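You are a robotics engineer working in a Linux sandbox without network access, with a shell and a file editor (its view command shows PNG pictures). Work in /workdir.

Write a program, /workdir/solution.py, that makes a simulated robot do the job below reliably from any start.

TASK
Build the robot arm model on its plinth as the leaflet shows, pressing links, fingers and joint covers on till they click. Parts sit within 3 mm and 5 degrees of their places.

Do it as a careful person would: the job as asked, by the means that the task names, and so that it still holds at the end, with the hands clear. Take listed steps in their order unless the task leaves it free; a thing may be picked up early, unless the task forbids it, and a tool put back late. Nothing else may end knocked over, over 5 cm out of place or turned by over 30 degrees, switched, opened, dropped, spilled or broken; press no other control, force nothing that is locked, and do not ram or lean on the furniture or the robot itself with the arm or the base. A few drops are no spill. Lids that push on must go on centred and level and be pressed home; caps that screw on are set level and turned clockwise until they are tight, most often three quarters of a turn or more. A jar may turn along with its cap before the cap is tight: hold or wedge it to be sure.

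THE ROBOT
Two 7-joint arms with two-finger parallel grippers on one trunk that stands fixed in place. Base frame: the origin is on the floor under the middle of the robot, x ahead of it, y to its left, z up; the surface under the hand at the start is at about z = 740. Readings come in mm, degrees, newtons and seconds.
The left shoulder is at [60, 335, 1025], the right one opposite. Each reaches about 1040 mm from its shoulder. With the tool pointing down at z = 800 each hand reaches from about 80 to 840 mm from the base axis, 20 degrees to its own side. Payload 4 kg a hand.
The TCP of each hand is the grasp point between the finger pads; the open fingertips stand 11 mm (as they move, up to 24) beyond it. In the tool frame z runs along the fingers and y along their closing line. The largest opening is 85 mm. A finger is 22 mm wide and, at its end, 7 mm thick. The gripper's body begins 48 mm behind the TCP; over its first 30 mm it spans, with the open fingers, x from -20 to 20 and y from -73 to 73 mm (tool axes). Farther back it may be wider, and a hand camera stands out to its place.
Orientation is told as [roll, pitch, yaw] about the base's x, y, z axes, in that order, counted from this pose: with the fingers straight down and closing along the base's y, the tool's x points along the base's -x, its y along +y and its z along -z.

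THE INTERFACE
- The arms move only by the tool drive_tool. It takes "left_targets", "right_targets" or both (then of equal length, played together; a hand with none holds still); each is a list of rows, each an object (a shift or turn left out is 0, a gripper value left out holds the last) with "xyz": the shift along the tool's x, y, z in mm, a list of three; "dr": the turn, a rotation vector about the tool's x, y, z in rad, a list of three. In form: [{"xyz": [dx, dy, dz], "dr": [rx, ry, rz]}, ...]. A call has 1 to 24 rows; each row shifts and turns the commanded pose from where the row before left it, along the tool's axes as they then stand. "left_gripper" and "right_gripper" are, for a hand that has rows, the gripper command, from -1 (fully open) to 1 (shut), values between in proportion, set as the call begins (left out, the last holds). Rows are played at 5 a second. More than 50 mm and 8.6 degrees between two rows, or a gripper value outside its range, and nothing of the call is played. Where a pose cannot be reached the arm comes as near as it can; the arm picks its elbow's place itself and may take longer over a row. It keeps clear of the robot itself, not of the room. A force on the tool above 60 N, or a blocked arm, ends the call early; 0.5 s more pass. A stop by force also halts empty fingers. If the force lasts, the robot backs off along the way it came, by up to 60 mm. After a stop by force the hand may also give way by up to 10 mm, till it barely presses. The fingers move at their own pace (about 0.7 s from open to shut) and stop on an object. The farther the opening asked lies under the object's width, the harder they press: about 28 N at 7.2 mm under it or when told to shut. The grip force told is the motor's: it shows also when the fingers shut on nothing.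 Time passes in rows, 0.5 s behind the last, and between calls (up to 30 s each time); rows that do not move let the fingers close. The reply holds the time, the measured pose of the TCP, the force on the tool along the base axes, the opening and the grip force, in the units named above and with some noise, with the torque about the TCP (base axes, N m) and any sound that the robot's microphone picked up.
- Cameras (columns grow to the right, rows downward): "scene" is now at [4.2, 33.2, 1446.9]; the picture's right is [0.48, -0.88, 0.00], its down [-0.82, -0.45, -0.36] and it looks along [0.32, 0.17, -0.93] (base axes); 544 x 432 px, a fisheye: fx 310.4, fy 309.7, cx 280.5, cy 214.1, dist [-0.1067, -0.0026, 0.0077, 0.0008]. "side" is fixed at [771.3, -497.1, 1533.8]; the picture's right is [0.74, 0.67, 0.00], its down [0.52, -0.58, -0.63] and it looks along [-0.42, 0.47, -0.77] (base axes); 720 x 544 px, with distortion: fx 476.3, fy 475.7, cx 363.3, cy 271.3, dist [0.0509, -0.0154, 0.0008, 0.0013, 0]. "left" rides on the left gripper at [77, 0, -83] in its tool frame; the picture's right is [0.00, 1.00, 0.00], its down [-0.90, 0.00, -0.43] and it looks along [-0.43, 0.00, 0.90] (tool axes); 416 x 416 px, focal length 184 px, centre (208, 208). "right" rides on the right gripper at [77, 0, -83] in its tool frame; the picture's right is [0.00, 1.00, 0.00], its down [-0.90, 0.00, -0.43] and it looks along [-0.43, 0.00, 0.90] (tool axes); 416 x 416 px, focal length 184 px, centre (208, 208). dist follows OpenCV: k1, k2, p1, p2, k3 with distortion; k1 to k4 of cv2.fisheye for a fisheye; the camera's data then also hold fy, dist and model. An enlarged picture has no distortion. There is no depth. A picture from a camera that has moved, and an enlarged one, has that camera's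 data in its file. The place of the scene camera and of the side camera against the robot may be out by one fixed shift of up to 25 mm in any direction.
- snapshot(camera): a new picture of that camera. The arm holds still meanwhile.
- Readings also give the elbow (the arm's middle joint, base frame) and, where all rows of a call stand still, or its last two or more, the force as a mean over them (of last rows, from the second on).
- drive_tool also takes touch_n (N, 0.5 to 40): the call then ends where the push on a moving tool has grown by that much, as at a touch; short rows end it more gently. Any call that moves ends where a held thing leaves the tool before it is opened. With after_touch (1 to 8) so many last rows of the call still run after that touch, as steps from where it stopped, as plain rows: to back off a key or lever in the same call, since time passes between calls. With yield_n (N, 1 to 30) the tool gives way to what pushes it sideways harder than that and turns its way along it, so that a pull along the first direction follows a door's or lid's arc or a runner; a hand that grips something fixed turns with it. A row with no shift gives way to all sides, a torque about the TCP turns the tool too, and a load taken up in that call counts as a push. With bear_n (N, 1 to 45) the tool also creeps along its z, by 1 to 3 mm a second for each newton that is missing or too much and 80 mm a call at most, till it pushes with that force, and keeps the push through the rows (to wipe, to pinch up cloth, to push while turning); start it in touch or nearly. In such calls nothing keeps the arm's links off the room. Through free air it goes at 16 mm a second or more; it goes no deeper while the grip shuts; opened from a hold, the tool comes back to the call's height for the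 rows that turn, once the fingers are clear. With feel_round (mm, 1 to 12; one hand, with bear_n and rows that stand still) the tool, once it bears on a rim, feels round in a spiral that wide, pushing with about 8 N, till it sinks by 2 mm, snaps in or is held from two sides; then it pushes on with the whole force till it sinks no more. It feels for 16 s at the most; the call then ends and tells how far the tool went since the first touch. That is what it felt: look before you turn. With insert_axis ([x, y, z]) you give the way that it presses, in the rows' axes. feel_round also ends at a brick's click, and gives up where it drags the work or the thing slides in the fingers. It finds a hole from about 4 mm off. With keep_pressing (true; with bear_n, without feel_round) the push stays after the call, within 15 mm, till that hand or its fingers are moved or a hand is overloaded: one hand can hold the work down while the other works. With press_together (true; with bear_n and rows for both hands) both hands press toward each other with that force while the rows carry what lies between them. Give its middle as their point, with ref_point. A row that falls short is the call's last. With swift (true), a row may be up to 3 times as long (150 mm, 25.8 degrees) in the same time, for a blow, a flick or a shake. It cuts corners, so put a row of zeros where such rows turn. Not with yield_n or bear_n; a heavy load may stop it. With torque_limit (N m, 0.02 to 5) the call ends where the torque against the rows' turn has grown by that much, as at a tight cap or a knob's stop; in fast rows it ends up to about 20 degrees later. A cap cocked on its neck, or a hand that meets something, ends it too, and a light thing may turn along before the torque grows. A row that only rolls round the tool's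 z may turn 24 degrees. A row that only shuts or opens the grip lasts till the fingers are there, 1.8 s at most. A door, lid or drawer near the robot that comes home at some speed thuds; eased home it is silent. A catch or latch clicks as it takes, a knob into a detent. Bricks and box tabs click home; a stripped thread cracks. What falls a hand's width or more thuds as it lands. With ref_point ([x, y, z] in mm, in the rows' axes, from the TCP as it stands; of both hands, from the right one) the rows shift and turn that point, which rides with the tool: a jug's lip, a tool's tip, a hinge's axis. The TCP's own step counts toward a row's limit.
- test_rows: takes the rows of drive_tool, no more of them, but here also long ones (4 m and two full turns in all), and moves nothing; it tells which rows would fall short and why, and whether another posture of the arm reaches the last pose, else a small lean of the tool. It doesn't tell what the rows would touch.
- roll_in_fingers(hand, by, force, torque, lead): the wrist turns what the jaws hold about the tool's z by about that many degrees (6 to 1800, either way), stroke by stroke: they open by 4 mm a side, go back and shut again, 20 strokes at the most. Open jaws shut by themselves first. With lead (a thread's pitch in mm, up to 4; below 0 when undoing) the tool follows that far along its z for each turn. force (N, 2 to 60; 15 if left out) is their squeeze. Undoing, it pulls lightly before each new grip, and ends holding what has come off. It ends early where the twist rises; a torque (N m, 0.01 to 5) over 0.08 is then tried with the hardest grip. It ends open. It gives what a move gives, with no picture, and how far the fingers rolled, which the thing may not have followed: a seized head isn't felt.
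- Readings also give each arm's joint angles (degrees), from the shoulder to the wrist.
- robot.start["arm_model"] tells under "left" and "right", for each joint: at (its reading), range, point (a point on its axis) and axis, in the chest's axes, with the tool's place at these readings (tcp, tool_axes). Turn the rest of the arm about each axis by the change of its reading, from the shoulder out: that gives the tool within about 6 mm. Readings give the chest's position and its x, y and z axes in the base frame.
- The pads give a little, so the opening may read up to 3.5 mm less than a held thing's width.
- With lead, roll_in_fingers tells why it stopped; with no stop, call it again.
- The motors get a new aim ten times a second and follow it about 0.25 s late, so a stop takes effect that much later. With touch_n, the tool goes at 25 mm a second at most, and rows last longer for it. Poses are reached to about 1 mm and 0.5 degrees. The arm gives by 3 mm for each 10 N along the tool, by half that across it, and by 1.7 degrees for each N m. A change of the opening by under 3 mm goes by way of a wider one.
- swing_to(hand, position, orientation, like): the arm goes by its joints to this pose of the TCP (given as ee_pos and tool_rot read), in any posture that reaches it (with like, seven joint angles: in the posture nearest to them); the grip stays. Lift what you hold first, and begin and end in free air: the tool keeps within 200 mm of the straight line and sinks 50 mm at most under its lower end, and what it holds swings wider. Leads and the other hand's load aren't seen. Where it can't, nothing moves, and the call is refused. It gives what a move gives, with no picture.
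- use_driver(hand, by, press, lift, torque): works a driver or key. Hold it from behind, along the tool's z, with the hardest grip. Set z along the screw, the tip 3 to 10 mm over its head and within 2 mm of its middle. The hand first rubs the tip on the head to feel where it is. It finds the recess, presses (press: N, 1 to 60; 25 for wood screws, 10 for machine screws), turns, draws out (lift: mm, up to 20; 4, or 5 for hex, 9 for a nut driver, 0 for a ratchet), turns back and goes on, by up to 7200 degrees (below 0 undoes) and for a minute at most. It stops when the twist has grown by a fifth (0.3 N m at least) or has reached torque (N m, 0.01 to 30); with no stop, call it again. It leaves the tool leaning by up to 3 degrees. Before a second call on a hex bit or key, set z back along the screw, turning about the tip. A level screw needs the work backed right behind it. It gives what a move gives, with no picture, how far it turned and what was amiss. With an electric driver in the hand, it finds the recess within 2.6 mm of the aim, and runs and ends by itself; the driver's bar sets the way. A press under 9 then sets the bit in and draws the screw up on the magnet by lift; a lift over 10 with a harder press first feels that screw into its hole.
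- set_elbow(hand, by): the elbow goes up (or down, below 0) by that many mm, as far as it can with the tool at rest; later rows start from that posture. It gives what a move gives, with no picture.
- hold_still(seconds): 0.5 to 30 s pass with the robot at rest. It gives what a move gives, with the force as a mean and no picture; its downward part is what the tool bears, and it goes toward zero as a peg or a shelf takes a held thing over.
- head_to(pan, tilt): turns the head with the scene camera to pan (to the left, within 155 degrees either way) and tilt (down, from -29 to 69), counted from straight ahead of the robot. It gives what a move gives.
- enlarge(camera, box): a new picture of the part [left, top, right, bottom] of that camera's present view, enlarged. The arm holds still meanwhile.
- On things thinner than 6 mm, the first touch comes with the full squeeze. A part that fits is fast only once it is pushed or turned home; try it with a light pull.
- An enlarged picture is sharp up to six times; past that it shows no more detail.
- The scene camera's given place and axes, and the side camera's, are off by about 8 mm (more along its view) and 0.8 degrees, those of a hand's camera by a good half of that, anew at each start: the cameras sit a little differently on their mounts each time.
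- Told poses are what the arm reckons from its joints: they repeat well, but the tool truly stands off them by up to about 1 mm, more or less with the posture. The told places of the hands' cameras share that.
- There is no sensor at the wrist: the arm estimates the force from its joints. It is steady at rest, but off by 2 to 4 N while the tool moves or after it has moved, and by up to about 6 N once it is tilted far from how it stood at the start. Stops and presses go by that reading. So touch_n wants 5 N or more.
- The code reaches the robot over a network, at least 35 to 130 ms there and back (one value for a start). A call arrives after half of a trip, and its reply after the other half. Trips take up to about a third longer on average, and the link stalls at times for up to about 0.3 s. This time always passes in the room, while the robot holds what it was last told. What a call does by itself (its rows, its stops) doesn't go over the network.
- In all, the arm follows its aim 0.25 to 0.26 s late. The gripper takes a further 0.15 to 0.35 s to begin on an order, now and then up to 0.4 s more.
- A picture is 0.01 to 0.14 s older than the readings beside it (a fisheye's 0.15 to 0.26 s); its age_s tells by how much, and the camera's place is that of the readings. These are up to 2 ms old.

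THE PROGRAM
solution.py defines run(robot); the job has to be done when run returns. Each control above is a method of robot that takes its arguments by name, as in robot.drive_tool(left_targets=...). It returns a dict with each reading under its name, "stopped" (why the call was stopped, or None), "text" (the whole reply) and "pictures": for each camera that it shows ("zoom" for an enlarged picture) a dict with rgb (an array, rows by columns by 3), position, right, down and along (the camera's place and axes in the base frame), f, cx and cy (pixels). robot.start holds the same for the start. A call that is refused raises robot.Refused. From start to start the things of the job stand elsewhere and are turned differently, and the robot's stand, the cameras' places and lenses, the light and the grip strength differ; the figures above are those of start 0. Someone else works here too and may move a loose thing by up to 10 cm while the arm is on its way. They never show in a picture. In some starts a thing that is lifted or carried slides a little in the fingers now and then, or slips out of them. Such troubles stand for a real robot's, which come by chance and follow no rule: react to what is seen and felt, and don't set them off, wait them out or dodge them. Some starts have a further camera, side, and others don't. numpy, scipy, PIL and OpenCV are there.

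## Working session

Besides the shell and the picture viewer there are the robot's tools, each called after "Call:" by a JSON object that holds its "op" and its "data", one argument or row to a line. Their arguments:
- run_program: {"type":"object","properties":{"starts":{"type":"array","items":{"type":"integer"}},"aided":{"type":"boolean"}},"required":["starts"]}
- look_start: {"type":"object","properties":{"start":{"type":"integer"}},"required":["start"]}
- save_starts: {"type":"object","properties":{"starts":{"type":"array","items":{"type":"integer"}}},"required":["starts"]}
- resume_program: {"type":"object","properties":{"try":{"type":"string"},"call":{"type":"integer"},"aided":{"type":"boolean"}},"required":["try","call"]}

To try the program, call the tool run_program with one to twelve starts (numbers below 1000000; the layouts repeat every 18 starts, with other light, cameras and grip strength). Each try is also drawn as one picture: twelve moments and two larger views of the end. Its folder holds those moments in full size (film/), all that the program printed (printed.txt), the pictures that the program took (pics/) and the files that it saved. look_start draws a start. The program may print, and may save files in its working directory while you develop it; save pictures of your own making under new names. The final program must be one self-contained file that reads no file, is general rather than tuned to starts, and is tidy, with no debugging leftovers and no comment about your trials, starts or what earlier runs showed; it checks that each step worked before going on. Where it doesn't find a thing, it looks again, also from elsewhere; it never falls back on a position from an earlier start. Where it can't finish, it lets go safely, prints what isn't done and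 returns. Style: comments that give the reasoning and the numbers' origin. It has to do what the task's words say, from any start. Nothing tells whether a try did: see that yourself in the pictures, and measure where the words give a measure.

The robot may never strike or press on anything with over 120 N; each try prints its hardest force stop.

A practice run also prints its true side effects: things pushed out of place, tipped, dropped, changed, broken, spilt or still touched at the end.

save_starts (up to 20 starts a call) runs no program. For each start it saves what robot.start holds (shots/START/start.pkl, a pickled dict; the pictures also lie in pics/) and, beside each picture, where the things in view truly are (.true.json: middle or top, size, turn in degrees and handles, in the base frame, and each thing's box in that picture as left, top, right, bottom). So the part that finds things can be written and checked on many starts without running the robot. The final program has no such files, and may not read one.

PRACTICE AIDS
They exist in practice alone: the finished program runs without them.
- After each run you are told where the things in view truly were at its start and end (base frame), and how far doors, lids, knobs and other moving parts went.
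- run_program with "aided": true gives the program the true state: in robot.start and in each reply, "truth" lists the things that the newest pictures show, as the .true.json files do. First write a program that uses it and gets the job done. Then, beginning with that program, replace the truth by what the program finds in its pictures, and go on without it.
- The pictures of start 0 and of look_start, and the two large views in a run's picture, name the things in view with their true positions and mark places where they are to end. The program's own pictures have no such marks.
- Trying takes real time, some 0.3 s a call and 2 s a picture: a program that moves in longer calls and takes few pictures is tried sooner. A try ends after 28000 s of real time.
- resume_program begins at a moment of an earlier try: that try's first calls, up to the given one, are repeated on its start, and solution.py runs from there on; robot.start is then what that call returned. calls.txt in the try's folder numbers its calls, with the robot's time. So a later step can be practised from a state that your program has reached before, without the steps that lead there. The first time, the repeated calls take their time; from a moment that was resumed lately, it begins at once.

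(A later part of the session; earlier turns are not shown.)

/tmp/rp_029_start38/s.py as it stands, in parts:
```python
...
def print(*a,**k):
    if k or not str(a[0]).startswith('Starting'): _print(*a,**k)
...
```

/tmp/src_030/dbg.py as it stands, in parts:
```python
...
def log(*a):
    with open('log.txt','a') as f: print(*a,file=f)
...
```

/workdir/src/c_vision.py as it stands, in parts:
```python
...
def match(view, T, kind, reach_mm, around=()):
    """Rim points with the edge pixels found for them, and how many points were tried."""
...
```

```bash
cd /workdir; sed -n 296,356p runs/030_start56/log.txt | cut -c1-260; cat src/f_room.py | head -120; cat src/dbg.py
```

```text
MODEL 4 0.89 [501.57 -31.07 738.39] [1.76 0.77] 179.67 
   #293 507.0 swing r 0  [505.3, -264.5, 969.7] [8.7, 39.1, -75.9] F [0.1, 0.9, 1.1] w 0.0 14.6 q [-44, 38, -44, 94, -16, 62, 115]  
   #294 509.2 swing r 0  [552.0, -98.0, 908.8] [2.0, 68.2, -88.2] F [-0.3, -0.1, 0.3] w 0.0 14.3 q [-32, 61, -44, 96, -42, 48, 129]  
   #295 510.8 drive r 5  [552.8, -73.4, 908.9] [2.1, 68.1, -88.2] F [0.2, 0.4, 0.6] w 0.0 14.2 q [-30, 62, -46, 96, -44, 44, 129]  
   #296 512.0 drive r 3  [551.7, -73.4, 908.7] [2.1, 68.1, -88.2] F [-0.2, 0.0, 0.8] w 0.0 14.4 q [-30, 62, -46, 97, -44, 44, 129]  
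   #297 513.4 drive r 4  [551.5, -69.5, 908.4] [2.1, 68.1, -88.2] F [-0.3, 0.1, 0.3] w 0.0 14.7 q [-30, 62, -46, 97, -44, 44, 129]  
   #298 514.7 drive l 3  [551.4, 26.5, 908.0] [-92.4, 10.4, -6.7] F [5.3, -4.6, -1.2] w 39.7 23.5 q [-23, 78, -40, 85, -57, 66, -136]  
   #299 516.1 drive l 4  [551.0, 11.3, 909.1] [-92.4, 10.4, -6.6] F [3.8, -6.0, -3.5] w 39.7 23.1 q [-22, 78, -41, 86, -58, 64, -135]  
   #300 518.1 drive l 7  [551.8, 4.7, 909.3] [-92.5, 10.3, -6.6] F [4.7, -1.4, -1.3] w 39.7 22.9 q [-21, 78, -41, 86, -58, 64, -135]  
PRESS -5.0 short 6.5 push 4.5 [] side [-0.03 -0.21 -6.5 ]
   #301 519.5 drive l 4  [552.4, 2.6, 909.7] [-92.5, 10.3, -6.5] F [3.7, 2.6, 0.2] w 39.7 23.1 q [-21, 78, -41, 85, -58, 64, -135]  
PRESS -1.0 short 4.3 push 8.5 [] side [-0.79 -0.66 -4.46]
   #302 521.1 drive l 5 {'touch_n': 12} [550.3, 9.8, 908.8] [-92.9, 10.1, -6.6] F [5.0, -8.0, -3.7] w 40.0 22.4 q [-21, 78, -41, 86, -58, 64, -134]  ['heard: snap']
   #303 522.4 drive r 3  [552.0, -94.5, 909.0] [2.2, 68.1, -88.2] F [0.6, 0.0, 1.2] w 0.0 13.9 q [-32, 61, -45, 96, -42, 47, 129]  
   #304 523.8 drive l 4  [555.3, 41.3, 888.4] [-97.4, 10.2, -3.0] F [5.2, -4.8, -2.4] w 5.9 2.1 q [-26, 83, -41, 87, -59, 65, -128] stopped in row 4 (left hand): the held thing left the tool; the commanded pose is now the measured one ['heard: pop, thud']
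TROUBLE 2 left arm: stopped in row 4 (left hand): the held thing left the tool; the commanded pose is now the measured one
   #305 526.8 drive l 2 {'touch_n': 15} [557.0, 100.5, 882.9] [-97.2, 9.9, -2.9] F [4.5, -6.1, -2.2] w 0.0 17.4 q [-30, 82, -38, 85, -56, 72, -130]  ['heard: thud']
   #306 529.8 drive r 2 {'touch_n': 15} [551.2, -149.4, 931.2] [2.2, 68.1, -88.1] F [-0.3, 0.6, 0.1] w 0.0 14.8 q [-38, 58, -44, 94, -39, 54, 126]  
   #307 534.1 swing r 0  [410.1, -465.2, 1060.2] [-0.1, 0.0, -89.9] F [0.8, 0.1, 0.0] w 0.0 14.8 q [-56, 14, -43, 92, 10, 78, 101]  
ROUTE 5 [(508.0, 80.0, 892.0, 227), (493.0, 116.0, 845.0, 191), (513.0, 146.0, 821.0, 160), (534.0, 147.0, 827.0, 160), (520.0, 125.0, 842.0, 181), (520.0, 125.0, 792.0, 181)]
   #308 537.1 swing l 0  [536.3, 112.9, 876.6] [-72.9, -28.8, -32.1] F [2.7, -3.0, -1.2] w 0.0 17.3 q [-23, 74, -38, 70, -30, 80, -113]  
   #309 539.5 swing l 0  [517.0, 125.9, 870.7] [-23.0, -44.9, -98.2] F [1.1, -4.1, 1.7] w 0.0 17.1 q [-16, 64, -41, 68, -8, 80, -83]  
   #310 541.9 swing l 0  [496.5, 138.7, 865.1] [8.3, -21.6, -160.4] F [2.0, -1.1, -0.3] w 0.0 17.2 q [-12, 52, -46, 82, 14, 68, -51]  
   #311 544.0 swing l 0  [476.6, 152.4, 859.4] [0.4, 6.2, 150.8] F [2.2, -1.5, 0.1] w 0.0 17.4 q [-7, 36, -43, 106, 35, 44, -25]  
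   #312 545.5 swing l 0  [476.1, 151.8, 808.8] [0.4, 6.1, 150.7] F [2.8, 0.0, 0.9] w 0.0 17.0 q [-8, 44, -46, 109, 48, 41, -36]  
TROUBLE 2 the forearm slipped out of the fingers
   #313 548.6 drive l 2 {'touch_n': 15} [471.4, 155.3, 868.8] [0.4, 6.1, 150.7] F [1.7, -1.9, 0.2] w 0.0 17.3 q [-12, 38, -52, 107, 40, 48, -30]  
   #314 552.8 swing l 0  [479.9, 347.7, 961.8] [-3.5, -0.8, 122.7] F [2.0, -2.6, 1.5] w 0.0 17.4 q [-34, 26, -48, 100, 24, 63, 36]  
   #315 556.9 swing l 0  [409.7, 464.8, 1060.2] [-0.1, -0.3, 90.2] F [2.0, -1.1, 0.0] w 0.0 17.5 q [-57, 14, -45, 93, 10, 78, 100]  
STRAYS green 0 [[568.0, 34.0]]
   #328 564.7 swing l 0  [465.1, 402.9, 1008.7] [-0.5, 6.5, 141.5] F [0.3, -1.3, -2.1] w 0.0 16.7 q [-47, 18, -43, 98, 9, 64, 41]  
   #329 568.6 swing l 0  [503.3, 322.9, 963.5] [11.2, 7.4, -165.7] F [1.2, -1.0, 0.8] w 0.0 16.7 q [-37, 22, -42, 103, 8, 50, -19]  
   #330 572.4 swing l 0  [517.0, 231.9, 923.8] [18.2, -9.4, -115.3] F [2.0, -1.6, 1.7] w 0.0 17.6 q [-29, 28, -43, 108, 7, 36, -80]  
   #331 576.2 swing l 0  [506.1, 138.0, 891.7] [0.0, -27.0, -60.3] F [3.6, -1.5, -0.6] w 0.0 17.0 q [-20, 32, -42, 113, 5, 22, -138]  
   #332 577.8 drive l 1 {'left_gripper': -1.0} [506.0, 137.8, 891.7] [0.0, -27.0, -60.3] F [3.1, -1.8, -0.5] w 85.2 0.0 q [-20, 32, -42, 113, 5, 22, -138]  
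   #334 580.4 swing l 0  [582.2, 117.3, 899.4] [1.3, -24.5, -92.3] F [2.0, -3.3, 1.2] w 85.2 0.0 q [-14, 46, -42, 83, 6, 52, -108]  
   #335 582.7 swing l 0  [627.6, 139.1, 892.6] [0.3, -27.0, -120.4] F [1.3, -2.6, 0.8] w 85.2 0.0 q [-9, 61, -43, 53, 10, 81, -79]  
   #336 583.5 drive l 1 {'left_gripper': -1.0} [627.4, 139.1, 892.4] [0.3, -27.0, -120.3] F [1.7, -3.6, 1.0] w 85.2 0.1 q [-9, 61, -43, 53, 10, 81, -79]  
   #338 586.7 swing l 0  [613.7, 34.8, 880.0] [-0.1, -9.9, 179.7] F [3.0, -1.4, 0.0] w 85.2 0.1 q [15, 65, -41, 38, 30, 93, -39]  
   #339 587.5 drive l 1 {'left_gripper': -1.0} [613.7, 35.1, 880.0] [0.0, -9.9, 179.7] F [3.1, -1.0, -0.1] w 85.2 0.1 q [15, 65, -41, 38, 30, 93, -39]  
   #341 592.2 swing l 0  [559.7, 200.6, 1060.1] [0.1, 0.1, 118.7] F [1.0, -3.0, -0.3] w 85.2 0.0 q [-8, 35, -44, 64, 23, 89, 30]  
   #342 596.5 swing l 0  [569.1, 112.7, 863.9] [-0.4, 45.0, 89.4] F [2.1, -1.5, -0.3] w 85.2 0.0 q [-26, 55, -45, 92, -15, 41, 99]  
   #343 597.3 drive l 1 {'left_gripper': -1.0} [569.0, 112.7, 862.9] [-0.4, 45.0, 89.4] F [1.4, -1.6, -0.1] w 85.2 0.0 q [-26, 55, -45, 92, -15, 41, 99]  
IDENT [(0.71, 'forea', 6), (0.71, 'forea', 6), (0.7, 'forea', 6), (0.69, 'forea', 6), (0.67, 'forea', 174)]
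EXAMINE [567.82  33.66 751.83] 4 ('forearm', 6, array([555.95,  34.66, 772.83]), 'low', np.float64(22.0), '') 
CARRY forearm left Grip w 33 lean 6 0 tilt 6 0 [555.95  34.66 772.83] -> [545.   100.   747.85]
   #345 601.8 drive l 1 {'left_gripper': -0.16} [569.1, 112.7, 862.9] [-0.5, 45.0, 89.4] F [1.4, -1.7, -0.5] w 49.3 0.1 q [-26, 55, -45, 92, -15, 41, 99]  
   #346 605.9 swing l 0  [523.5, 63.6, 859.1] [-5.6, 2.3, -32.7] F [1.7, -1.9, -0.4] w 49.3 0.1 q [3, 51, -46, 79, 31, 66, 162]  
   #347 607.1 drive l 3  [520.5, 61.8, 824.1] [-5.6, 2.3, -32.7] F [1.2, -1.5, 3.4] w 49.3 0.0 q [4, 54, -44, 81, 33, 62, 160]  
   #348 609.3 drive l 2 {'touch_n': 9} [517.3, 59.2, 788.8] [-5.6, 2.4, -32.7] F [1.5, -1.7, 1.0] w 49.3 0.1 q [5, 56, -43, 83, 35, 57, 159]  
   #349 611.1 drive l 1 {'left_gripper': 1.0} [517.4, 59.3, 789.0] [-5.6, 2.3, -33.1] F [1.9, 0.2, 0.0] w 33.5 23.2 q [5, 56, -43, 83, 35, 57, 159]  
   #350 612.5 drive l 4  [520.9, 61.9, 834.4] [-5.7, 2.5, -33.1] F [3.0, -0.3, -2.1] w 33.5 22.7 q [4, 53, -45, 80, 32, 63, 161]  
ROUTE 1 [(559.0, 37.0, 819.0, 270), (545.0, 100.0, 793.0, 206)]
   #351 614.3 swing l 0  [505.6, 124.7, 807.1] [-0.2, -0.1, -33.0] F [0.9, -2.8, 0.3] w 33.5 22.5 q [-2, 50, -45, 95, 42, 53, 154]  
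   #352 617.0 drive l 3 {'touch_n': 9} [505.4, 123.5, 765.1] [0.3, -0.5, -33.1] F [0.6, -2.5, 0.7] w 33.5 22.2 q [0, 53, -41, 97, 46, 48, 151] stopped in row 3 (left hand): the force on the tool changed by as much as was asked; the commanded pose now li 
   #353 618.2 drive l 1 {'left_gripper': -0.16} [505.4, 123.5, 765.1] [0.3, -0.5, -33.1] F [1.2, -3.1, 0.4] w 49.3 0.1 q [0, 53, -41, 97, 46, 48, 151]  
   #354 619.7 drive l 4  [504.0, 124.1, 835.3] [0.3, -0.6, -33.1] F [1.3, -2.8, 1.6] w 49.3 0.1 q [-2, 47, -46, 94, 40, 56, 155]  
LOOK forearm 130 [546.93  99.33 746.83] 136.9 moved 3.1 
STEP forearm
CARRY forearm left Hold w 37 lean 0 0 tilt 0 0 [546.93  99.33 746.83] -> [545.   125.   746.83]
   #357 622.1 drive l 1 {'left_gripper': -0.25} [503.9, 123.9, 834.8] [0.3, -0.5, -33.1] F [1.1, -3.5, 1.1] w 53.3 0.2 q [-2, 47, -46, 94, 40, 56, 155]  


# --------------------------------------------------------------------------------------
# The room: what is where, and ways for an arm that touch nothing
# --------------------------------------------------------------------------------------

class Room:
    """What is known about the table and the things on it."""

    def __init__(self):
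        self.level = 740.0          # the table's height as the task gives it; measured later
        self.outline = None         # the table's top
        self.tall = []              # convex pieces round tall things that are no part of the kit
        self.low = []               # and round low ones
        self.fixed = np.zeros((1, 3))       # points all over both
        self.loose = []             # the parts that lie about
        self.lost_at = np.zeros(3)  # where a part was last had or seen before it went missing
        self.plinth = None
        self.built = []             # the steps that are done
        self.reserved = []          # the things that will stand where the model is built

    def set_obstacles(self, tall, low):
        self.tall, self.low = tall, low
        self.fixed = np.vstack([np.zeros((1, 3)), *map(skin, tall + low)])

    def placed(self, step):
        return Thing(step.kind, self.plinth.T @ step.seat)

    def model(self):
        return [self.plinth, *map(self.placed, self.built)] if self.plinth else []

    def things(self, but=()):
        return [thing for thing in self.loose + self.model() if thing not in but]

    def pieces(self, but=()):
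        return [piece for thing in self.things(but) for piece in thing.pieces()]

    def points(self, but=()):
        return np.vstack([self.fixed, *(thing.points() for thing in self.things(but))])

    def to_do(self):
        return [step for step in STEPS if step not in self.built]

    def missing(self):
        """The kinds of the parts that are neither built in nor known to lie somewhere."""
        kinds = [step.kind for step in self.to_do()]
        for thing in self.loose:
            kinds.remove(thing.kind)
        return kinds

    def add(self, thing):
        if thing.kind is PLINTH:
            self.plinth = thing
        else:
            self.loose.append(thing)

    def forget(self, thing):
        self.lost_at = thing.middle()
        if thing is self.plinth:
            self.plinth = None
        else:
            self.loose.remove(thing)

    def parking(self, arm):
        """High and to the side: out of the other arm's way and out of the head camera's view."""
        return tool_pose((410, 465 * arm.chain.side, self.level + 320), (0, 0, 90 * arm.chain.side))

    def lies_flat(self, thing):
        return thing.tilt() < 5 and abs(thing.T[2, 3] - self.level) < 4

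    def floor(self, points):
        """The height of the plinth's top or else the table's at these points."""
        if self.plinth is None:
            return self.level
        over = np.all(np.abs(apply(inv(self.plinth.T), points)[..., :2]) < FOOTPRINT, axis=-1)
        return self.level + PLINTH.thick * over

    def inside(self, point):
        """How far a point is from the table's edge; below 0 it is off the table."""
        return cv2.pointPolygonTest(self.outline, (float(point[0]), float(point[1])), True)


def skin(corners, gap=14.0):
    """Points at most about gap mm apart over the convex hull of the corners."""
    points = []
    for a, b, c in corners[ConvexHull(corners).simplices]:
        n = int(np.linalg.norm([a - b, b - c, c - a], axis=1).max() / gap) + 1
        i, j = np.triu_indices(n + 1)
        points.append(a + np.outer(i, b - a) / n + np.outer(n - j, c - a) / n)
    points = np.vstack(points)
    return points[np.unique(np.round(points / (0.7 * gap)), axis=0, return_index=True)[1]]


def to_segment(points, a, b):
    along = np.clip((points - a) @ (b - a) / ((b - a) @ (b - a)), 0, 1)
    return np.linalg.norm(points - a - along[:, None] * (b - a), axis=1)


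def limbs(chain, q):
    """The tool's pose, and balls (x, y, z, radius) that together hold the arm behind the hand."""
    T, joints, _ = chain.forward(q)
    ends = np.array([apply(T, (0, 0, -185)), joints[5], joints[3], joints[1], joints[0]])
    centres = ends[:-1] + np.linspace(0, 1, 14)[:, None, None] * np.diff(ends, axis=0)
    return T, np.c_[centres.reshape(-1, 3), np.tile(LIMBS, 14)]


def hand_points(arm):
    """Points (tool frame) all through a hand and its load."""
    boxes = np.vstack([finger_boxes(arm.opening()), HAND])
    grids = [box(*(np.linspace(a, b, int((b - a) / 16) + 2) for a, b in ranges)) for ranges in boxes]
    return np.vstack(grids + ([arm.load.points()] if arm.load else []))


class Space:
    """The free space for one arm, as things stand now."""

    def __init__(self, room, arm, but=(), more=(), parked=False):
        """Leaves out the things in but and adds those in more; the other arm may be taken as parked."""
        self.room, self.arm, self.chain = room, arm, arm.chain
        points = np.vstack([room.points(but), *(thing.points() for thing in more)])

# ---- dev only
import pickle as _pk, time as _tm
np.set_printoptions(precision=2,suppress=True,linewidth=170)
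def log(*a):
    with open('log.txt','a') as f: print(*a,file=f)
def _rec(control,a,r):
    if isinstance(r,dict): r=dict(r,pictures={k:dict(p,rgb=cv2.imencode('.png',np.ascontiguousarray(p['rgb']))[1]) for k,p in (r.get('pictures') or {}).items()})
    with open('rec.pkl','ab') as f: _pk.dump((control,a,r),f)
_init=Rig.__init__
def _init2(self,robot):
    _rec('start',{},robot.start); _init(self,robot)
Rig.__init__=_init2
_call=Rig.call
_n=[0]
def _logged(self,control,**a):
    try: r=_call(self,control,**a)
    except self.robot.Refused as e:
        log('   REFUSED',control,e); _rec(control,a,str(e)); raise
    _n[0]+=1; _rec(control,a,r)
    self.truth=r.get('truth',getattr(self,'truth',None))
    if control in('enlarge','snapshot'): return r
    h=a.get('hand') or ('left' if 'left_targets' in a else 'right')
    ex=[l[:170] for l in r['text'].split('\n') if not l.startswith(('left_','right_','chest','head','time','left joints','right joints','stopped','stops so','hardest','tru'))]
    o={k:v for k,v in a.items() if 'targets' not in k and k not in('position','orientation','like','hand','insert_axis')}
    log('   #%d %.1f %s %s'%(_n[0],r['time'],control[:5],h[0]),len(a.get(h+'_targets',[])),{k:round(v,2) for k,v in o.items()} or '',r[h+'_ee_pos'],r[h+'_tool_rot'],'F',r[h+'_force'],'w',r[h+'_grip_width'],r[h+'_gripper_force'],'q',[round(x) for x in r[h+'_joint angles']],(r['stopped'] or '')[:110],ex or '')
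    return r
Rig.call=_logged
def dump(name,o): _pk.dump(o,open(name+'.pkl','wb'))
def vd(v): return dict(rgb=v.rgb.astype(np.uint8),right=v.told[:3,0],down=v.told[:3,1],along=v.told[:3,2],position=v.told[:3,3],f=v.f,cx=v.centre[0]+.5,cy=v.centre[1]+.5,hidden=v.hidden,err=inv(v.told)@v.T)
_NAMES={"model plinth":PLINTH,"shoulder post":POST,"upper arm link":UPPER,"forearm link":FORE,"gripper body":BODY,"gripper finger":FINGER,"large joint cover":LARGE,"medium joint cover":MEDIUM,"small joint cover":SMALL}
def check(b,thing):
    tr=[t for t in getattr(b.rig,'truth',None) or [] if _NAMES.get(t['name']) is thing.kind]
    if not tr: return ''
    c=apply(thing.T,(thing.kind.corners.min(0)+thing.kind.corners.max(0))/2)
    t=min(tr,key=lambda t:np.linalg.norm(c-t['centre']))
    return 'TRUTH d %s yaw %s tilt %s'%((c-t['centre']).round(1),t.get('yaw'),t.get('tilt'))
_shown=[0]
def show(name,views,things,around=()):
    ims=[]
    for v in views:
        im=(255*(np.clip(v.rgb[...,::-1],0,255)/255)**.7).astype(np.uint8).copy()
        for t in things:
            ar=[*around,*(p for o in things if o is not t for p in o.pieces())]
            pts,_=rim_points(v,t.T,t.kind,ar)
            for u in v.project(apply(t.T,pts)): cv2.circle(im,tuple(np.round(u*16).astype(int).tolist()),14,(0,0,255),-1,cv2.LINE_AA,4)
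            p,n,e,_=match(v,t.T,t.kind,0.5,ar)
            if len(p):
                for u,x in zip(e,np.sum((v.project(apply(t.T,p))-e)*n,1)):
                    if abs(x)<1: cv2.circle(im,tuple(np.round(u*16).astype(int).tolist()),14,(0,255,255),-1,cv2.LINE_AA,4)
        ims.append(im)
    _shown[0]+=1
    n='v%03d_%s_%d'%(_shown[0],name,_n[0])
    cv2.imwrite(n+'.jpg',np.hstack(ims)); dump(n,dict(views=[vd(v) for v in views],things=[(t.kind.name,t.T) for t in things],around=list(around)))
def examined(b,views,kinds,spot,thing):
    tr=[t for t in getattr(b.rig,'truth',None) or [] if _NAMES.get(t['name']) in kinds and np.linalg.norm(spot-t['centre'])<90]
    log('EXAMINE',spot,len(views),thing and (thing.kind.name,round(thing.tilt()),thing.middle(),'low',round(thing.corners()[:,2].min()-b.room.level,1),check(b,thing)),'' if thing else [(t['name'],t['centre'],t['tilt']) for t in tr])
    dump('ex%d'%_n[0],dict(views=[vd(v) for v in views],kinds=[k.name for k in kinds],truth=tr,spot=spot,room=room_state(b.room),found=thing and (thing.kind.name,thing.T)))
def room_state(r):
    return dict(level=r.level,outline=r.outline,tall=r.tall,low=r.low,loose=[(t.kind.name,t.T) for t in r.loose],plinth=r.plinth and r.plinth.T,built=len(r.built),lost_at=r.lost_at)
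```

```bash
cd /workdir; python3 - <<'E'
import glob,re
# every press sequence in runs 029/030: outcome and the last line
import collections
seqs=[]
for f in sorted(glob.glob('runs/029_*/log.txt')+glob.glob('runs/030_*/log.txt')):
    step=None;cur=[]
    for l in open(f):
        if l.startswith('STEP'): step=l[5:].strip()
        if l.startswith('PRESS'):
            m=re.match(r"PRESS (\S+) short (\S+) push (\S+) (\[.*?\])",l)
            d,s,p,h=float(m[1]),float(m[2]),float(m[3]),m[4]
            if cur and d<cur[-1][0]:
                seqs.append((f,pstep,cur));cur=[]
            cur.append((d,s,p,'snap' in h));pstep=step
    if cur: seqs.append((f,pstep,cur))
print(len(seqs))
n=collections.Counter()
for f,st,c in seqs:
    if st=='shoulder post': continue
    if c[-1][3]: n['click']+=1
    else: print(f[5:17],st,c)
import numpy as np
for st in sorted({s for _,s,_ in seqs}):
    a=np.array([c[-1][:3] for _,s,c in seqs if s==st and c[-1][3]])
    if len(a): print(st,len(a),'depth',a[:,0].min(),a[:,0].max(),'short',a[:,1].min(),a[:,1].max(),'push',a[:,2].min(),a[:,2].max())
E
```

```text
213
029_start40/ upper arm [(-5.5, 7.6, 3.0, False), (-1.0, 6.1, 5.9, False), (0.5, 5.1, 8.1, False)]
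030_start56/ forearm [(-5.0, 6.5, 4.5, False), (-1.0, 4.3, 8.5, False)]
030_start57/ large cover [(-3.5, 3.6, 1.8, False), (-1.0, 2.3, 4.3, False), (0.5, 1.2, 5.2, False), (2.0, 0.3, 6.7, False), (3.5, -0.1, 8.5, False), (5.0, -0.3, 10.5, False), (6.5, -0.7, 12.5, False), (8.0, -1.5, 13.9, False), (9.5, -2.2, 14.8, False), (11.0, -3.7, 15.1, False)]
030_start58/ upper arm [(-5.5, 7.4, 2.2, False), (-1.0, 6.2, 7.9, False), (0.5, 5.6, 8.9, False)]
forearm 23 depth 0.5 5.0 short -3.1 -0.2 push 1.7 6.5
gripper body 23 depth -1.0 6.5 short -2.7 0.2 push 0.9 8.6
inner finger 23 depth -1.0 3.5 short -1.6 0.7 push -1.7 4.5
large cover 23 depth 0.5 5.0 short -2.9 0.0 push 1.6 5.2
medium cover 23 depth 2.0 3.5 short -3.0 -0.5 push 1.1 4.6
outer finger 23 depth 2.0 5.0 short -4.1 -0.6 push 0.7 5.0
small cover 23 depth 0.5 5.0 short -3.5 -0.3 push 0.7 4.2
upper arm 24 depth -1.0 9.5 short -3.6 0.5 push -0.6 11.3
```

```bash
cd /workdir; awk '/STEP large cover/{f=1} f' runs/030_start57/log.txt | grep -v "swing\|ROUTE" | cut -c1-230 | head -90
```

```text
STEP large cover
   #637 1079.6 drive l 1 {'left_gripper': -0.27} [573.6, 104.2, 904.2] [-154.4, 87.2, -64.6] F [0.3, -0.4, 0.3] w 54.3 0.2 q [-34, 80, -44, 86, -51, 64, 144]  
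LOOK large cover 22 [ 448.67 -151.48  744.93] 0.0 moved 3.7 
   #646 1102.2 drive l 4  [448.0, -150.3, 780.4] [0.2, -8.0, -90.2] F [0.1, -0.2, -0.8] w 54.3 0.0 q [39, 55, -19, 74, 14, 47, -148]  
   #647 1103.5 drive l 3  [449.4, -149.0, 780.6] [-0.1, -8.0, -89.9] F [-0.3, 0.4, -0.6] w 54.3 0.0 q [38, 55, -19, 74, 14, 47, -148]  
   #648 1104.7 drive l 3  [448.3, -149.2, 780.7] [-0.1, -8.0, -89.9] F [0.2, 0.2, -0.7] w 54.3 0.0 q [39, 55, -19, 74, 14, 47, -148]  
   #649 1106.1 drive l 2 {'touch_n': 9} [448.8, -149.2, 765.6] [-0.1, -8.0, -89.9] F [-1.1, -2.0, 1.3] w 54.3 0.1 q [39, 56, -18, 74, 14, 46, -148]  
   #650 1108.1 drive l 1 {'left_gripper': 1.0} [448.9, -149.2, 765.9] [-0.1, -8.0, -89.9] F [-1.3, -2.2, 1.2] w 38.1 23.0 q [39, 56, -18, 74, 14, 46, -148]  
   #651 1109.3 drive l 3  [448.8, -149.6, 810.7] [-0.1, -8.0, -89.9] F [0.3, -0.3, -0.2] w 38.1 23.0 q [39, 52, -19, 73, 12, 51, -147]  
   #665 1158.1 drive l 2  [475.3, 72.3, 824.9] [-13.7, 83.3, 76.2] F [0.7, 0.4, 0.9] w 38.1 22.7 q [-38, 84, -46, 105, -49, 42, 157]  
LOAD large cover 0.0 [0. 0. 0.] [0. 0. 0.] 
   #669 1160.6 drive l 7  [604.5, 72.2, 828.8] [-13.6, 83.3, 76.3] F [0.4, 0.6, 2.1] w 38.1 22.9 q [-28, 84, -44, 78, -44, 57, 140]  
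LOAD large cover 1.0 [ 0.03 -0.14 -0.23] [ 0.04 -0.12 -0.14] 
MODEL 4 0.78 [522.12 -12.4  737.06] [2.09 0.54] 179.46 
   #675 1168.0 drive r 5  [538.6, -77.1, 815.7] [1.1, 67.7, -89.3] F [-0.2, 0.0, 3.8] w 0.0 17.5 q [-33, 75, -48, 98, -37, 36, 133]  
   #676 1169.3 drive r 3  [538.4, -73.2, 815.4] [1.1, 67.7, -89.3] F [0.9, 0.6, 3.3] w 0.0 17.8 q [-32, 75, -48, 98, -37, 36, 133]  
   #677 1170.5 drive l 3  [540.1, 41.9, 815.7] [-5.4, 84.1, 84.2] F [1.2, 1.8, 0.3] w 38.1 22.9 q [-30, 86, -46, 91, -48, 48, 149]  
   #678 1171.9 drive l 4  [539.8, 26.9, 815.5] [-5.5, 84.0, 83.9] F [1.0, 1.6, 0.5] w 38.1 22.9 q [-28, 86, -47, 91, -49, 46, 149]  
   #679 1173.2 drive l 3  [539.7, 26.8, 816.5] [-5.8, 84.0, 83.6] F [1.0, 1.8, 0.8] w 38.1 22.5 q [-28, 86, -47, 91, -49, 46, 149]  
   #680 1174.4 drive l 3  [539.5, 26.7, 816.0] [-6.2, 84.5, 83.7] F [-0.5, 0.5, 0.5] w 38.1 22.6 q [-29, 87, -47, 92, -49, 46, 150]  
   #681 1175.6 drive l 3  [539.6, 26.6, 816.2] [-5.7, 84.0, 83.7] F [0.0, 0.1, 0.6] w 38.1 22.5 q [-28, 86, -47, 91, -49, 46, 149]  
   #682 1177.5 drive l 6  [539.6, 20.2, 816.3] [-5.7, 84.1, 83.7] F [0.5, 1.9, 1.9] w 38.1 22.8 q [-28, 86, -47, 91, -49, 45, 150]  
PRESS -3.5 short 3.6 push 1.8 [] side [-0.49 -0.1  -3.59]
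   #683 1178.9 drive l 4  [539.7, 18.9, 817.0] [-6.3, 84.2, 83.1] F [-0.5, 4.5, 2.8] w 38.1 22.5 q [-28, 86, -48, 91, -49, 45, 150]  
PRESS -1.0 short 2.3 push 4.3 [] side [ 0.34 -0.21 -2.36]
   #684 1180.1 drive l 3  [539.8, 17.8, 817.4] [-6.3, 84.2, 83.1] F [-0.6, 5.4, 2.7] w 38.1 23.1 q [-28, 86, -48, 91, -49, 45, 150]  
PRESS 0.5 short 1.2 push 5.2 [] side [ 0.84 -0.33 -1.31]
   #685 1181.4 drive l 3  [539.9, 16.9, 817.2] [-6.3, 84.2, 83.1] F [-1.2, 6.9, 3.3] w 38.1 22.9 q [-28, 86, -48, 91, -49, 45, 150]  
PRESS 2.0 short 0.3 push 6.7 [] side [ 0.73 -0.43 -0.4 ]
   #686 1182.6 drive l 3  [540.0, 16.5, 817.3] [-6.2, 84.2, 83.2] F [-1.4, 8.7, 3.7] w 38.1 22.4 q [-28, 86, -48, 91, -49, 45, 150]  
PRESS 3.5 short -0.1 push 8.5 [] side [ 0.87 -0.54 -0.01]
   #687 1183.8 drive l 3  [540.2, 16.3, 817.3] [-6.6, 84.1, 82.9] F [-0.9, 10.7, 3.9] w 38.1 22.3 q [-28, 86, -48, 91, -50, 45, 150]  
PRESS 5.0 short -0.3 push 10.5 [] side [ 0.89 -0.74  0.19]
   #688 1185.1 drive l 3  [540.3, 15.9, 817.5] [-6.4, 84.1, 83.1] F [-1.4, 12.7, 4.0] w 38.1 23.2 q [-28, 86, -48, 92, -50, 45, 150]  
PRESS 6.5 short -0.7 push 12.5 [] side [ 1.13 -0.85  0.57]
   #689 1186.3 drive l 3  [540.5, 15.1, 818.0] [-6.4, 84.1, 83.1] F [-1.6, 14.2, 4.5] w 38.1 23.1 q [-28, 86, -48, 91, -50, 45, 150]  
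PRESS 8.0 short -1.5 push 13.9 [] side [ 1.7  -1.06  1.31]
   #690 1187.5 drive l 3  [540.7, 14.4, 818.2] [-6.5, 84.1, 83.0] F [-1.6, 15.1, 4.4] w 38.1 23.0 q [-28, 86, -48, 91, -50, 45, 150]  
PRESS 9.5 short -2.2 push 14.8 [] side [ 1.97 -1.27  1.98]
   #691 1188.8 drive l 3  [540.8, 12.9, 818.1] [-6.4, 84.1, 83.1] F [-0.9, 15.4, 4.4] w 38.1 22.8 q [-27, 86, -48, 91, -50, 44, 150]  
PRESS 11.0 short -3.7 push 15.1 [] side [ 2.02 -1.38  3.49]
   #692 1190.8 drive l 7 {'touch_n': 12} [539.2, 26.5, 816.0] [-5.5, 84.0, 83.9] F [0.9, -0.3, 1.5] w 38.1 22.3 q [-29, 86, -47, 91, -49, 46, 149]  
   #693 1192.0 drive r 3  [538.9, -98.1, 816.5] [1.2, 67.7, -89.3] F [0.2, 1.4, 4.2] w 0.0 17.8 q [-34, 74, -47, 97, -36, 39, 133]  
   #694 1193.7 drive l 5  [604.9, 71.5, 826.8] [-5.9, 84.0, 83.5] F [-0.5, 0.8, 0.9] w 38.1 22.7 q [-27, 84, -43, 77, -45, 59, 139]  
LOAD large cover 0.96 [-2.07 -0.04 -0.24] [-0.05  3.66 -0.04] 
   #698 1196.3 drive l 7  [475.3, 72.2, 825.3] [-5.6, 84.0, 83.8] F [0.4, 0.4, 1.2] w 38.1 22.7 q [-38, 84, -46, 104, -48, 44, 156]  
LOAD large cover 0.0 [0. 0. 0.] [0. 0. 0.] 
MODEL 4 0.76 [522.23 -12.92 737.08] [2.43 0.5 ] 179.3 
   #702 1199.1 drive r 5  [538.8, -77.0, 815.7] [1.0, 67.7, -89.8] F [0.6, 0.7, 3.1] w 0.0 18.8 q [-33, 75, -48, 98, -37, 35, 133]  
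   #703 1200.4 drive r 3  [538.8, -72.9, 815.8] [1.0, 67.7, -89.8] F [1.2, -0.3, 3.5] w 0.0 18.0 q [-32, 75, -48, 98, -37, 35, 133]  
   #704 1201.6 drive l 3  [540.7, 41.1, 817.7] [-2.4, 80.8, 87.1] F [0.4, 0.9, 1.0] w 38.1 22.4 q [-29, 83, -46, 93, -48, 45, 147]  
   #705 1203.1 drive l 4  [539.7, 26.4, 817.5] [-2.6, 80.8, 87.0] F [0.0, -0.3, 0.5] w 38.1 23.0 q [-28, 83, -47, 93, -49, 43, 148]  
   #706 1204.3 drive l 3  [539.8, 25.2, 817.7] [-2.6, 80.8, 87.0] F [0.0, -0.3, 0.4] w 38.1 22.9 q [-28, 83, -47, 93, -49, 43, 148]  
   #707 1205.5 drive l 3  [539.9, 26.4, 817.6] [-5.7, 80.8, 83.4] F [0.4, -0.8, 0.4] w 38.1 22.5 q [-28, 83, -46, 92, -49, 44, 148]  
   #708 1206.8 drive l 3  [539.8, 25.6, 818.4] [-2.5, 80.8, 87.1] F [0.3, -0.6, 0.2] w 38.1 22.7 q [-28, 83, -47, 93, -49, 43, 148]  
   #709 1208.0 drive l 3  [539.9, 25.8, 817.4] [-2.5, 80.8, 87.1] F [0.1, -0.2, 0.4] w 38.1 22.6 q [-28, 83, -47, 93, -49, 43, 148]  
   #710 1209.8 drive l 6  [540.2, 19.5, 818.3] [-2.5, 80.8, 87.0] F [-0.5, 0.1, 0.7] w 38.1 22.9 q [-28, 84, -47, 93, -49, 43, 148]  
PRESS -3.5 short 3.6 push 0.3 [] side [-0.54 -0.51 -3.55]
   #711 1211.3 drive l 4  [539.9, 17.3, 818.3] [-2.5, 80.8, 87.1] F [-0.7, 0.3, 1.3] w 38.1 23.4 q [-27, 84, -47, 93, -50, 42, 148]  
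PRESS -1.0 short 1.4 push 0.5 [] side [-0.19 -0.23 -1.37]
   #712 1212.5 drive l 3  [539.9, 15.2, 818.2] [-2.5, 80.8, 87.0] F [-0.5, 1.0, 1.8] w 38.1 21.9 q [-27, 84, -48, 93, -50, 42, 148]  
PRESS 0.5 short -0.7 push 1.1 [] side [ 0.05 -0.25  0.72]
   #713 1213.7 drive l 3  [540.0, 14.7, 818.3] [-2.5, 80.8, 87.0] F [-0.4, 1.4, 1.9] w 38.1 22.9 q [-27, 84, -48, 93, -50, 42, 148]  
PRESS 2.0 short -1.2 push 1.5 [] side [ 0.23 -0.36  1.2 ]
   #714 1215.0 drive l 3  [540.1, 13.9, 818.5] [-5.2, 80.7, 84.0] F [-1.2, 4.4, 2.0] w 38.1 23.3 q [-26, 83, -47, 92, -50, 43, 148]  
PRESS 3.5 short -2.0 push 4.5 [] side [ 0.55 -0.47  1.95]
   #715 1216.2 drive l 3  [540.1, 13.0, 818.9] [-5.2, 80.8, 84.0] F [-1.3, 4.8, 2.8] w 38.1 23.3 q [-26, 83, -47, 93, -50, 43, 148]  ['heard: snap']
PRESS 5.0 short -2.9 push 4.9 ['snap'] side [ 1.09 -0.48  2.78]
   #716 1217.4 drive l 3  [539.7, 15.7, 818.2] [-5.5, 80.8, 83.7] F [0.1, -0.8, 0.9] w 38.1 23.0 q [-27, 83, -47, 92, -50, 43, 148]  ['heard: pop']
   #717 1218.7 drive l 1 {'left_gripper': -0.11} [539.7, 15.8, 818.2] [-5.5, 80.8, 83.7] F [0.6, -0.8, 0.4] w 47.2 0.0 q [-27, 83, -47, 92, -50, 43, 148]  
   #718 1219.9 drive l 3  [540.1, 36.3, 821.5] [-5.5, 80.8, 83.7] F [0.3, 0.0, 0.9] w 47.2 0.0 q [-29, 82, -46, 93, -49, 45, 147]  
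   #719 1221.1 drive r 3  [538.6, -97.9, 816.1] [1.1, 67.7, -89.8] F [0.8, 1.5, 4.1] w 0.0 17.6 q [-34, 74, -46, 98, -37, 38, 134]  
   #720 1222.5 drive l 4  [540.3, 85.4, 829.0] [-5.5, 80.8, 83.6] F [0.2, -0.3, 1.0] w 47.2 0.0 q [-33, 80, -44, 92, -45, 51, 145]  
MODEL 1 0.83 [524.17 -11.97 736.71] [1.49 1.41] 179.44 
HOME large cover 1.0
   #727 1239.5 drive l 1 {'left_gripper': -1.0} [509.6, 99.9, 1005.8] [-0.3, -44.2, -90.5] F [0.1, -0.3, 0.8] w 85.3 0.1 q [-26, 34, -43, 95, -27, 54, -84]  
MODEL 1 0.88 [523.79 -14.68 737.89] [3.01 0.97] 179.58 
HOME inner finger 1.0
HOME outer finger 1.0
HOME small cover 1.0
HOME medium cover 1.0
HOME large cover 1.0
```

```bash
cd /workdir; for r in 029_start40 030_start58; do awk '/STEP upper arm/{f=1} /STEP forearm/{f=0} f' runs/$r/log.txt | grep  "PRESS\|LOAD\|MODEL\|HOME\|TROUBLE\|STEP" | cut -c1-200 | head -40; echo; done
```

```text
STEP upper arm
LOAD upper arm 0.89 [-0.89  0.44  0.32] [ 0.07  0.31 -0.5 ] 
LOAD upper arm 0.91 [ 0.19  0.27 -0.55] [-0.04 -0.   -0.04] 
MODEL 2 0.74 [539.04  70.44 739.91] [-0.15 -0.46] 179.94 
PRESS -5.5 short 7.6 push 3.0 [] side [-1.72 -0.28 -7.4 ]
PRESS -1.0 short 6.1 push 5.9 [] side [-0.75 -0.17 -6.11]
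PRESS 0.5 short 5.1 push 8.1 [] side [-0.1   0.19 -5.26]
LOAD upper arm 0.87 [-0.28 -0.36 -0.01] [-0.03  0.09  0.03] 
LOAD upper arm 0.83 [-0.07 -0.11  0.69] [ 0.06 -0.   -0.01] 
MODEL 2 0.67 [538.98  71.06 739.71] [-0.61 -0.32] 179.6 
PRESS -5.5 short 5.5 push 0.4 [] side [-1.62 -0.28 -5.29]
PRESS -1.0 short 1.4 push 1.7 [] side [-0.72 -0.52 -1.29]
PRESS 0.5 short -0.1 push 3.3 [] side [ 0.27 -0.41 -0.01]
PRESS 2.0 short -0.6 push 3.6 [] side [ 0.41 -0.41  0.47]
PRESS 3.5 short -1.5 push 5.5 ['snap'] side [ 0.56 -0.14  1.37]
MODEL 1 0.78 [540.    67.48 738.99] [3.1  0.42] 176.9 
HOME upper arm 1.0

STEP upper arm
LOAD upper arm 0.87 [-0.25 -0.3  -0.27] [-0.01  0.23 -0.21] 
LOAD upper arm 0.89 [-0.    0.44 -0.32] [ 0.01  0.03 -0.11] 
MODEL 2 0.68 [540.29  71.07 739.59] [-0.27 -0.15] 179.97 
PRESS -5.5 short 7.4 push 2.2 [] side [-1.53 -0.38 -7.26]
PRESS -1.0 short 6.2 push 7.9 [] side [-0.69 -0.39 -6.24]
PRESS 0.5 short 5.6 push 8.9 [] side [-0.2  -0.16 -5.76]
LOAD upper arm 0.88 [-0.32  0.04  0.32] [-0.01 -0.01  0.04] 
LOAD upper arm 0.85 [-0.04 -0.49 -0.18] [-0.02 -0.05  0.09] 
MODEL 2 0.73 [540.17  70.85 739.53] [-0.44 -0.19] -179.69 
PRESS -5.5 short 6.6 push -0.5 [] side [-2.25 -0.05 -6.24]
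PRESS -1.0 short 2.0 push -0.9 [] side [-0.98 -0.41 -1.82]
PRESS 0.5 short 1.1 push -0.4 [] side [-0.73 -0.41 -0.95]
PRESS 2.0 short -0.3 push 0.5 [] side [ 0.27 -0.15  0.22]
PRESS 3.5 short -0.8 push 1.8 ['snap'] side [ 0.53 -0.2   0.67]
MODEL 1 0.82 [539.77  68.36 738.71] [ 3.08 -0.12] 178.85 
HOME upper arm 1.0
```

```bash
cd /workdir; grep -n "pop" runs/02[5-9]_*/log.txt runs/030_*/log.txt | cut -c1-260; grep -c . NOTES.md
```

```text
runs/030_start56/log.txt:310:   #304 523.8 drive l 4  [555.3, 41.3, 888.4] [-97.4, 10.2, -3.0] F [5.2, -4.8, -2.4] w 5.9 2.1 q [-26, 83, -41, 87, -59, 65, -128] stopped in row 4 (left hand): the held thing left the tool; the commanded pose is now the measured 
runs/030_start57/log.txt:748:   #716 1217.4 drive l 3  [539.7, 15.7, 818.2] [-5.5, 80.8, 83.7] F [0.1, -0.8, 0.9] w 38.1 23.0 q [-27, 83, -47, 92, -50, 43, 148]  ['heard: pop']
32
```

```bash
cd /workdir; ls runs/030_start57 | grep -v "^v0\|^ex" ; cat runs/030_start57/printed.txt | tail -5
```

```text
calls.txt
film
film.png
log.txt
pics
printed.txt
rec.pkl
solution.py
The model is built.
```

```bash
cd /workdir; cat replay.py; cat mk.sh; cat tmp/x.py; cat tmp/drop.py; ls tmp | tr '\n' ' '; sed -n 298,304p runs/030_start56/calls.txt | cut -c1-200; cat tmp/ed.py
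```

```text
"""replay.py RUN [main.py]: runs src offline on a run's recorded replies, till the calls differ."""
import sys,pickle,os,cv2,numpy as np,glob
class End(BaseException): pass
class Replay:
    class Refused(Exception): pass
    def __init__(s,run,stop=None):
        s.recs=[]; s.stop=stop
        with open(run+'/rec.pkl','rb') as f:
            while True:
                try: s.recs.append(pickle.load(f))
                except EOFError: break
        s.start=s.dec(s.recs[0][2]); s.k=0
    def dec(s,r): return dict(r,pictures={k:dict(p,rgb=cv2.imdecode(p['rgb'],1)) for k,p in r['pictures'].items()})
    def __getattr__(s,name):
        def f(**a):
            s.k+=1
            if s.k>=len(s.recs) or s.recs[s.k][0]!=name or s.k==s.stop: raise End('call %d: %s vs %s'%(s.k,name,s.recs[s.k][0] if s.k<len(s.recs) else 'end'))
            r=s.recs[s.k][2]
            if isinstance(r,str): raise s.Refused(r)
            return s.dec(r)
        return f
def replay(run,main=None,stop=None):
    R=Replay(os.path.abspath(run),stop)
    src=''.join(open(f).read() for f in sorted(glob.glob('/workdir/src/[a-y]_*.py')))+open('/workdir/src/dbg.py').read()+open(main or '/workdir/tmp/x.py').read()
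    os.system('rm -rf /tmp/rp; mkdir -p /tmp/rp'); os.chdir('/tmp/rp'); open('s.py','w').write(src)
    g={'__name__':'s'}; exec(compile(src,'/tmp/rp/s.py','exec'),g); g['_rec']=lambda *a:None
    fr={}
    try: g['run'](R)
    except End as e:
        print('END',e); tb=e.__traceback__
        while tb: fr[tb.tb_frame.f_code.co_name]=dict(tb.tb_frame.f_locals); tb=tb.tb_next
    os.chdir('/workdir'); return g,fr
if __name__=='__main__': replay(*sys.argv[1:])
#!/bin/bash
# mk.sh test.py : dev solution = src + logging + test main
cat src/[a-y]_*.py src/dbg.py $1 > solution.py
_run=run
_binit=Builder.__init__
def _b2(self,robot):
    global B; B=self; _binit(self,robot)
Builder.__init__=_b2
_work=Builder.work
def _w2(self):
    import traceback
    try: _work(self)
    except Trouble as t: log('TROUBLE',len(self.room.built),t); raise
    except Exception: log('CRASH',traceback.format_exc()); raise
Builder.work=_w2
_print=print
def print(*a,**k):
    if k or not str(a[0]).startswith('Starting'): _print(*a,**k)
def verdict():
    B.rig.call('snapshot',camera='scene'); tr=B.rig.truth
    if not tr: return
    out=[]
    for s in B.room.built:
        t=B.room.placed(s); c=apply(t.T,(t.kind.corners.min(0)+t.kind.corners.max(0))/2)
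        out.append(round(float(min([np.linalg.norm(c-x['centre']) for x in tr if _NAMES.get(x['name']) is s.kind],default=-1)),1))
    log('VERDICT',out)
def run(robot):
    _run(robot); verdict()
_rng=[None]; _dropped=collections.Counter()
def _drop(arm,why):
    _dropped[len(B.room.built)]+=1
    log('DROP',why,arm.load.kind.name,arm.now()[:3,3],'tilt',round(slant((arm.now()@arm.load.T)[:3,2])))
    arm.grip(min(85,arm.hold.width+14)); arm.drive([{'xyz':[0,0,-55]},{},{},{}],swift=True); arm.aim=arm.now(); arm.grip(0)
    raise Trouble('dev drop')
def _roll(arm,p):
    if _rng[0] is None: _rng[0]=np.random.default_rng(SEED+int(abs(arm.rig.robot.start['left_ee_pos'][0])*10))
    return arm.load and arm.load.kind is not PLINTH and not _dropped[len(B.room.built)] and _rng[0].random()<p
_travel=Space.travel
def _t2(self,goal,q=None):
    arm=self.arm
    if slant(-goal[:3,2])>70 and _roll(arm,P1):
        q=self.chain.solve(goal) if q is None else q
        way=np.array([arm.joints(),*(self.route(q,18,.4) or self.route(q,10,.25))]); L=np.r_[0,np.cumsum(np.abs(np.diff(way,axis=0)).max(1))]; u=_rng[0].uniform(.35,.97)*L[-1]
        for k in way[1:][L[1:]<u]: arm.swing(k)
        arm.swing(np.array([np.interp(u,L,c) for c in way.T])); _drop(arm,'route')
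    _travel(self,goal,q)
Space.travel=_t2
_measure=Builder.measure
def _m2(self,step,order):
    if _roll(self.presser,P2): _drop(self.presser,'look')
    _measure(self,step,order)
Builder.measure=_m2
SEED,P1,P2=1,.5,.25
a.png a.txt armconst.txt b.png b.txt ba.pkl ba.py col.py drop.py e1.py e10.py e11.py e12.py e13.py e14.py e15.py e2.py e3.py e4.py e5.py e6.py e7.py e8.py e9.py ed.py f1.py f2.py fits.pkl gaps.py h.py hl.sh lint.py m.png o.png r2.py r3.py room3.pkl rooms.pkl rooms.py routes.py rp.sh scatter.py scene0.png scene1.png sh.py sites.pkl slips.py sw.py sw2.pkl sw2.py sw3.py swings.pkl swings.py t.py t1.py t2.py tr.py v2.py v3.py vis.py x.py x2.py y.py 298 514.7 s drive_tool
299 516.1 s drive_tool
300 518.1 s drive_tool
301 519.5 s drive_tool
302 521.1 s drive_tool
303 522.4 s drive_tool
304 523.8 s drive_tool
def sub(f,a,b):
    f='/workdir/src/'+f+'.py'; s=open(f).read(); assert s.count(a)==1,(f,s.count(a),a); open(f,'w').write(s.replace(a,b))
def between(f,a,b,new):
    """replace from the start of a up to the start of b (None: end of file)"""
    f='/workdir/src/'+f+'.py'; s=open(f).read(); assert s.count(a)==1,(f,s.count(a),a); i=s.index(a); j=len(s) if b is None else s.index(b,i+1); open(f,'w').write(s[:i]+new+s[j:])
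```

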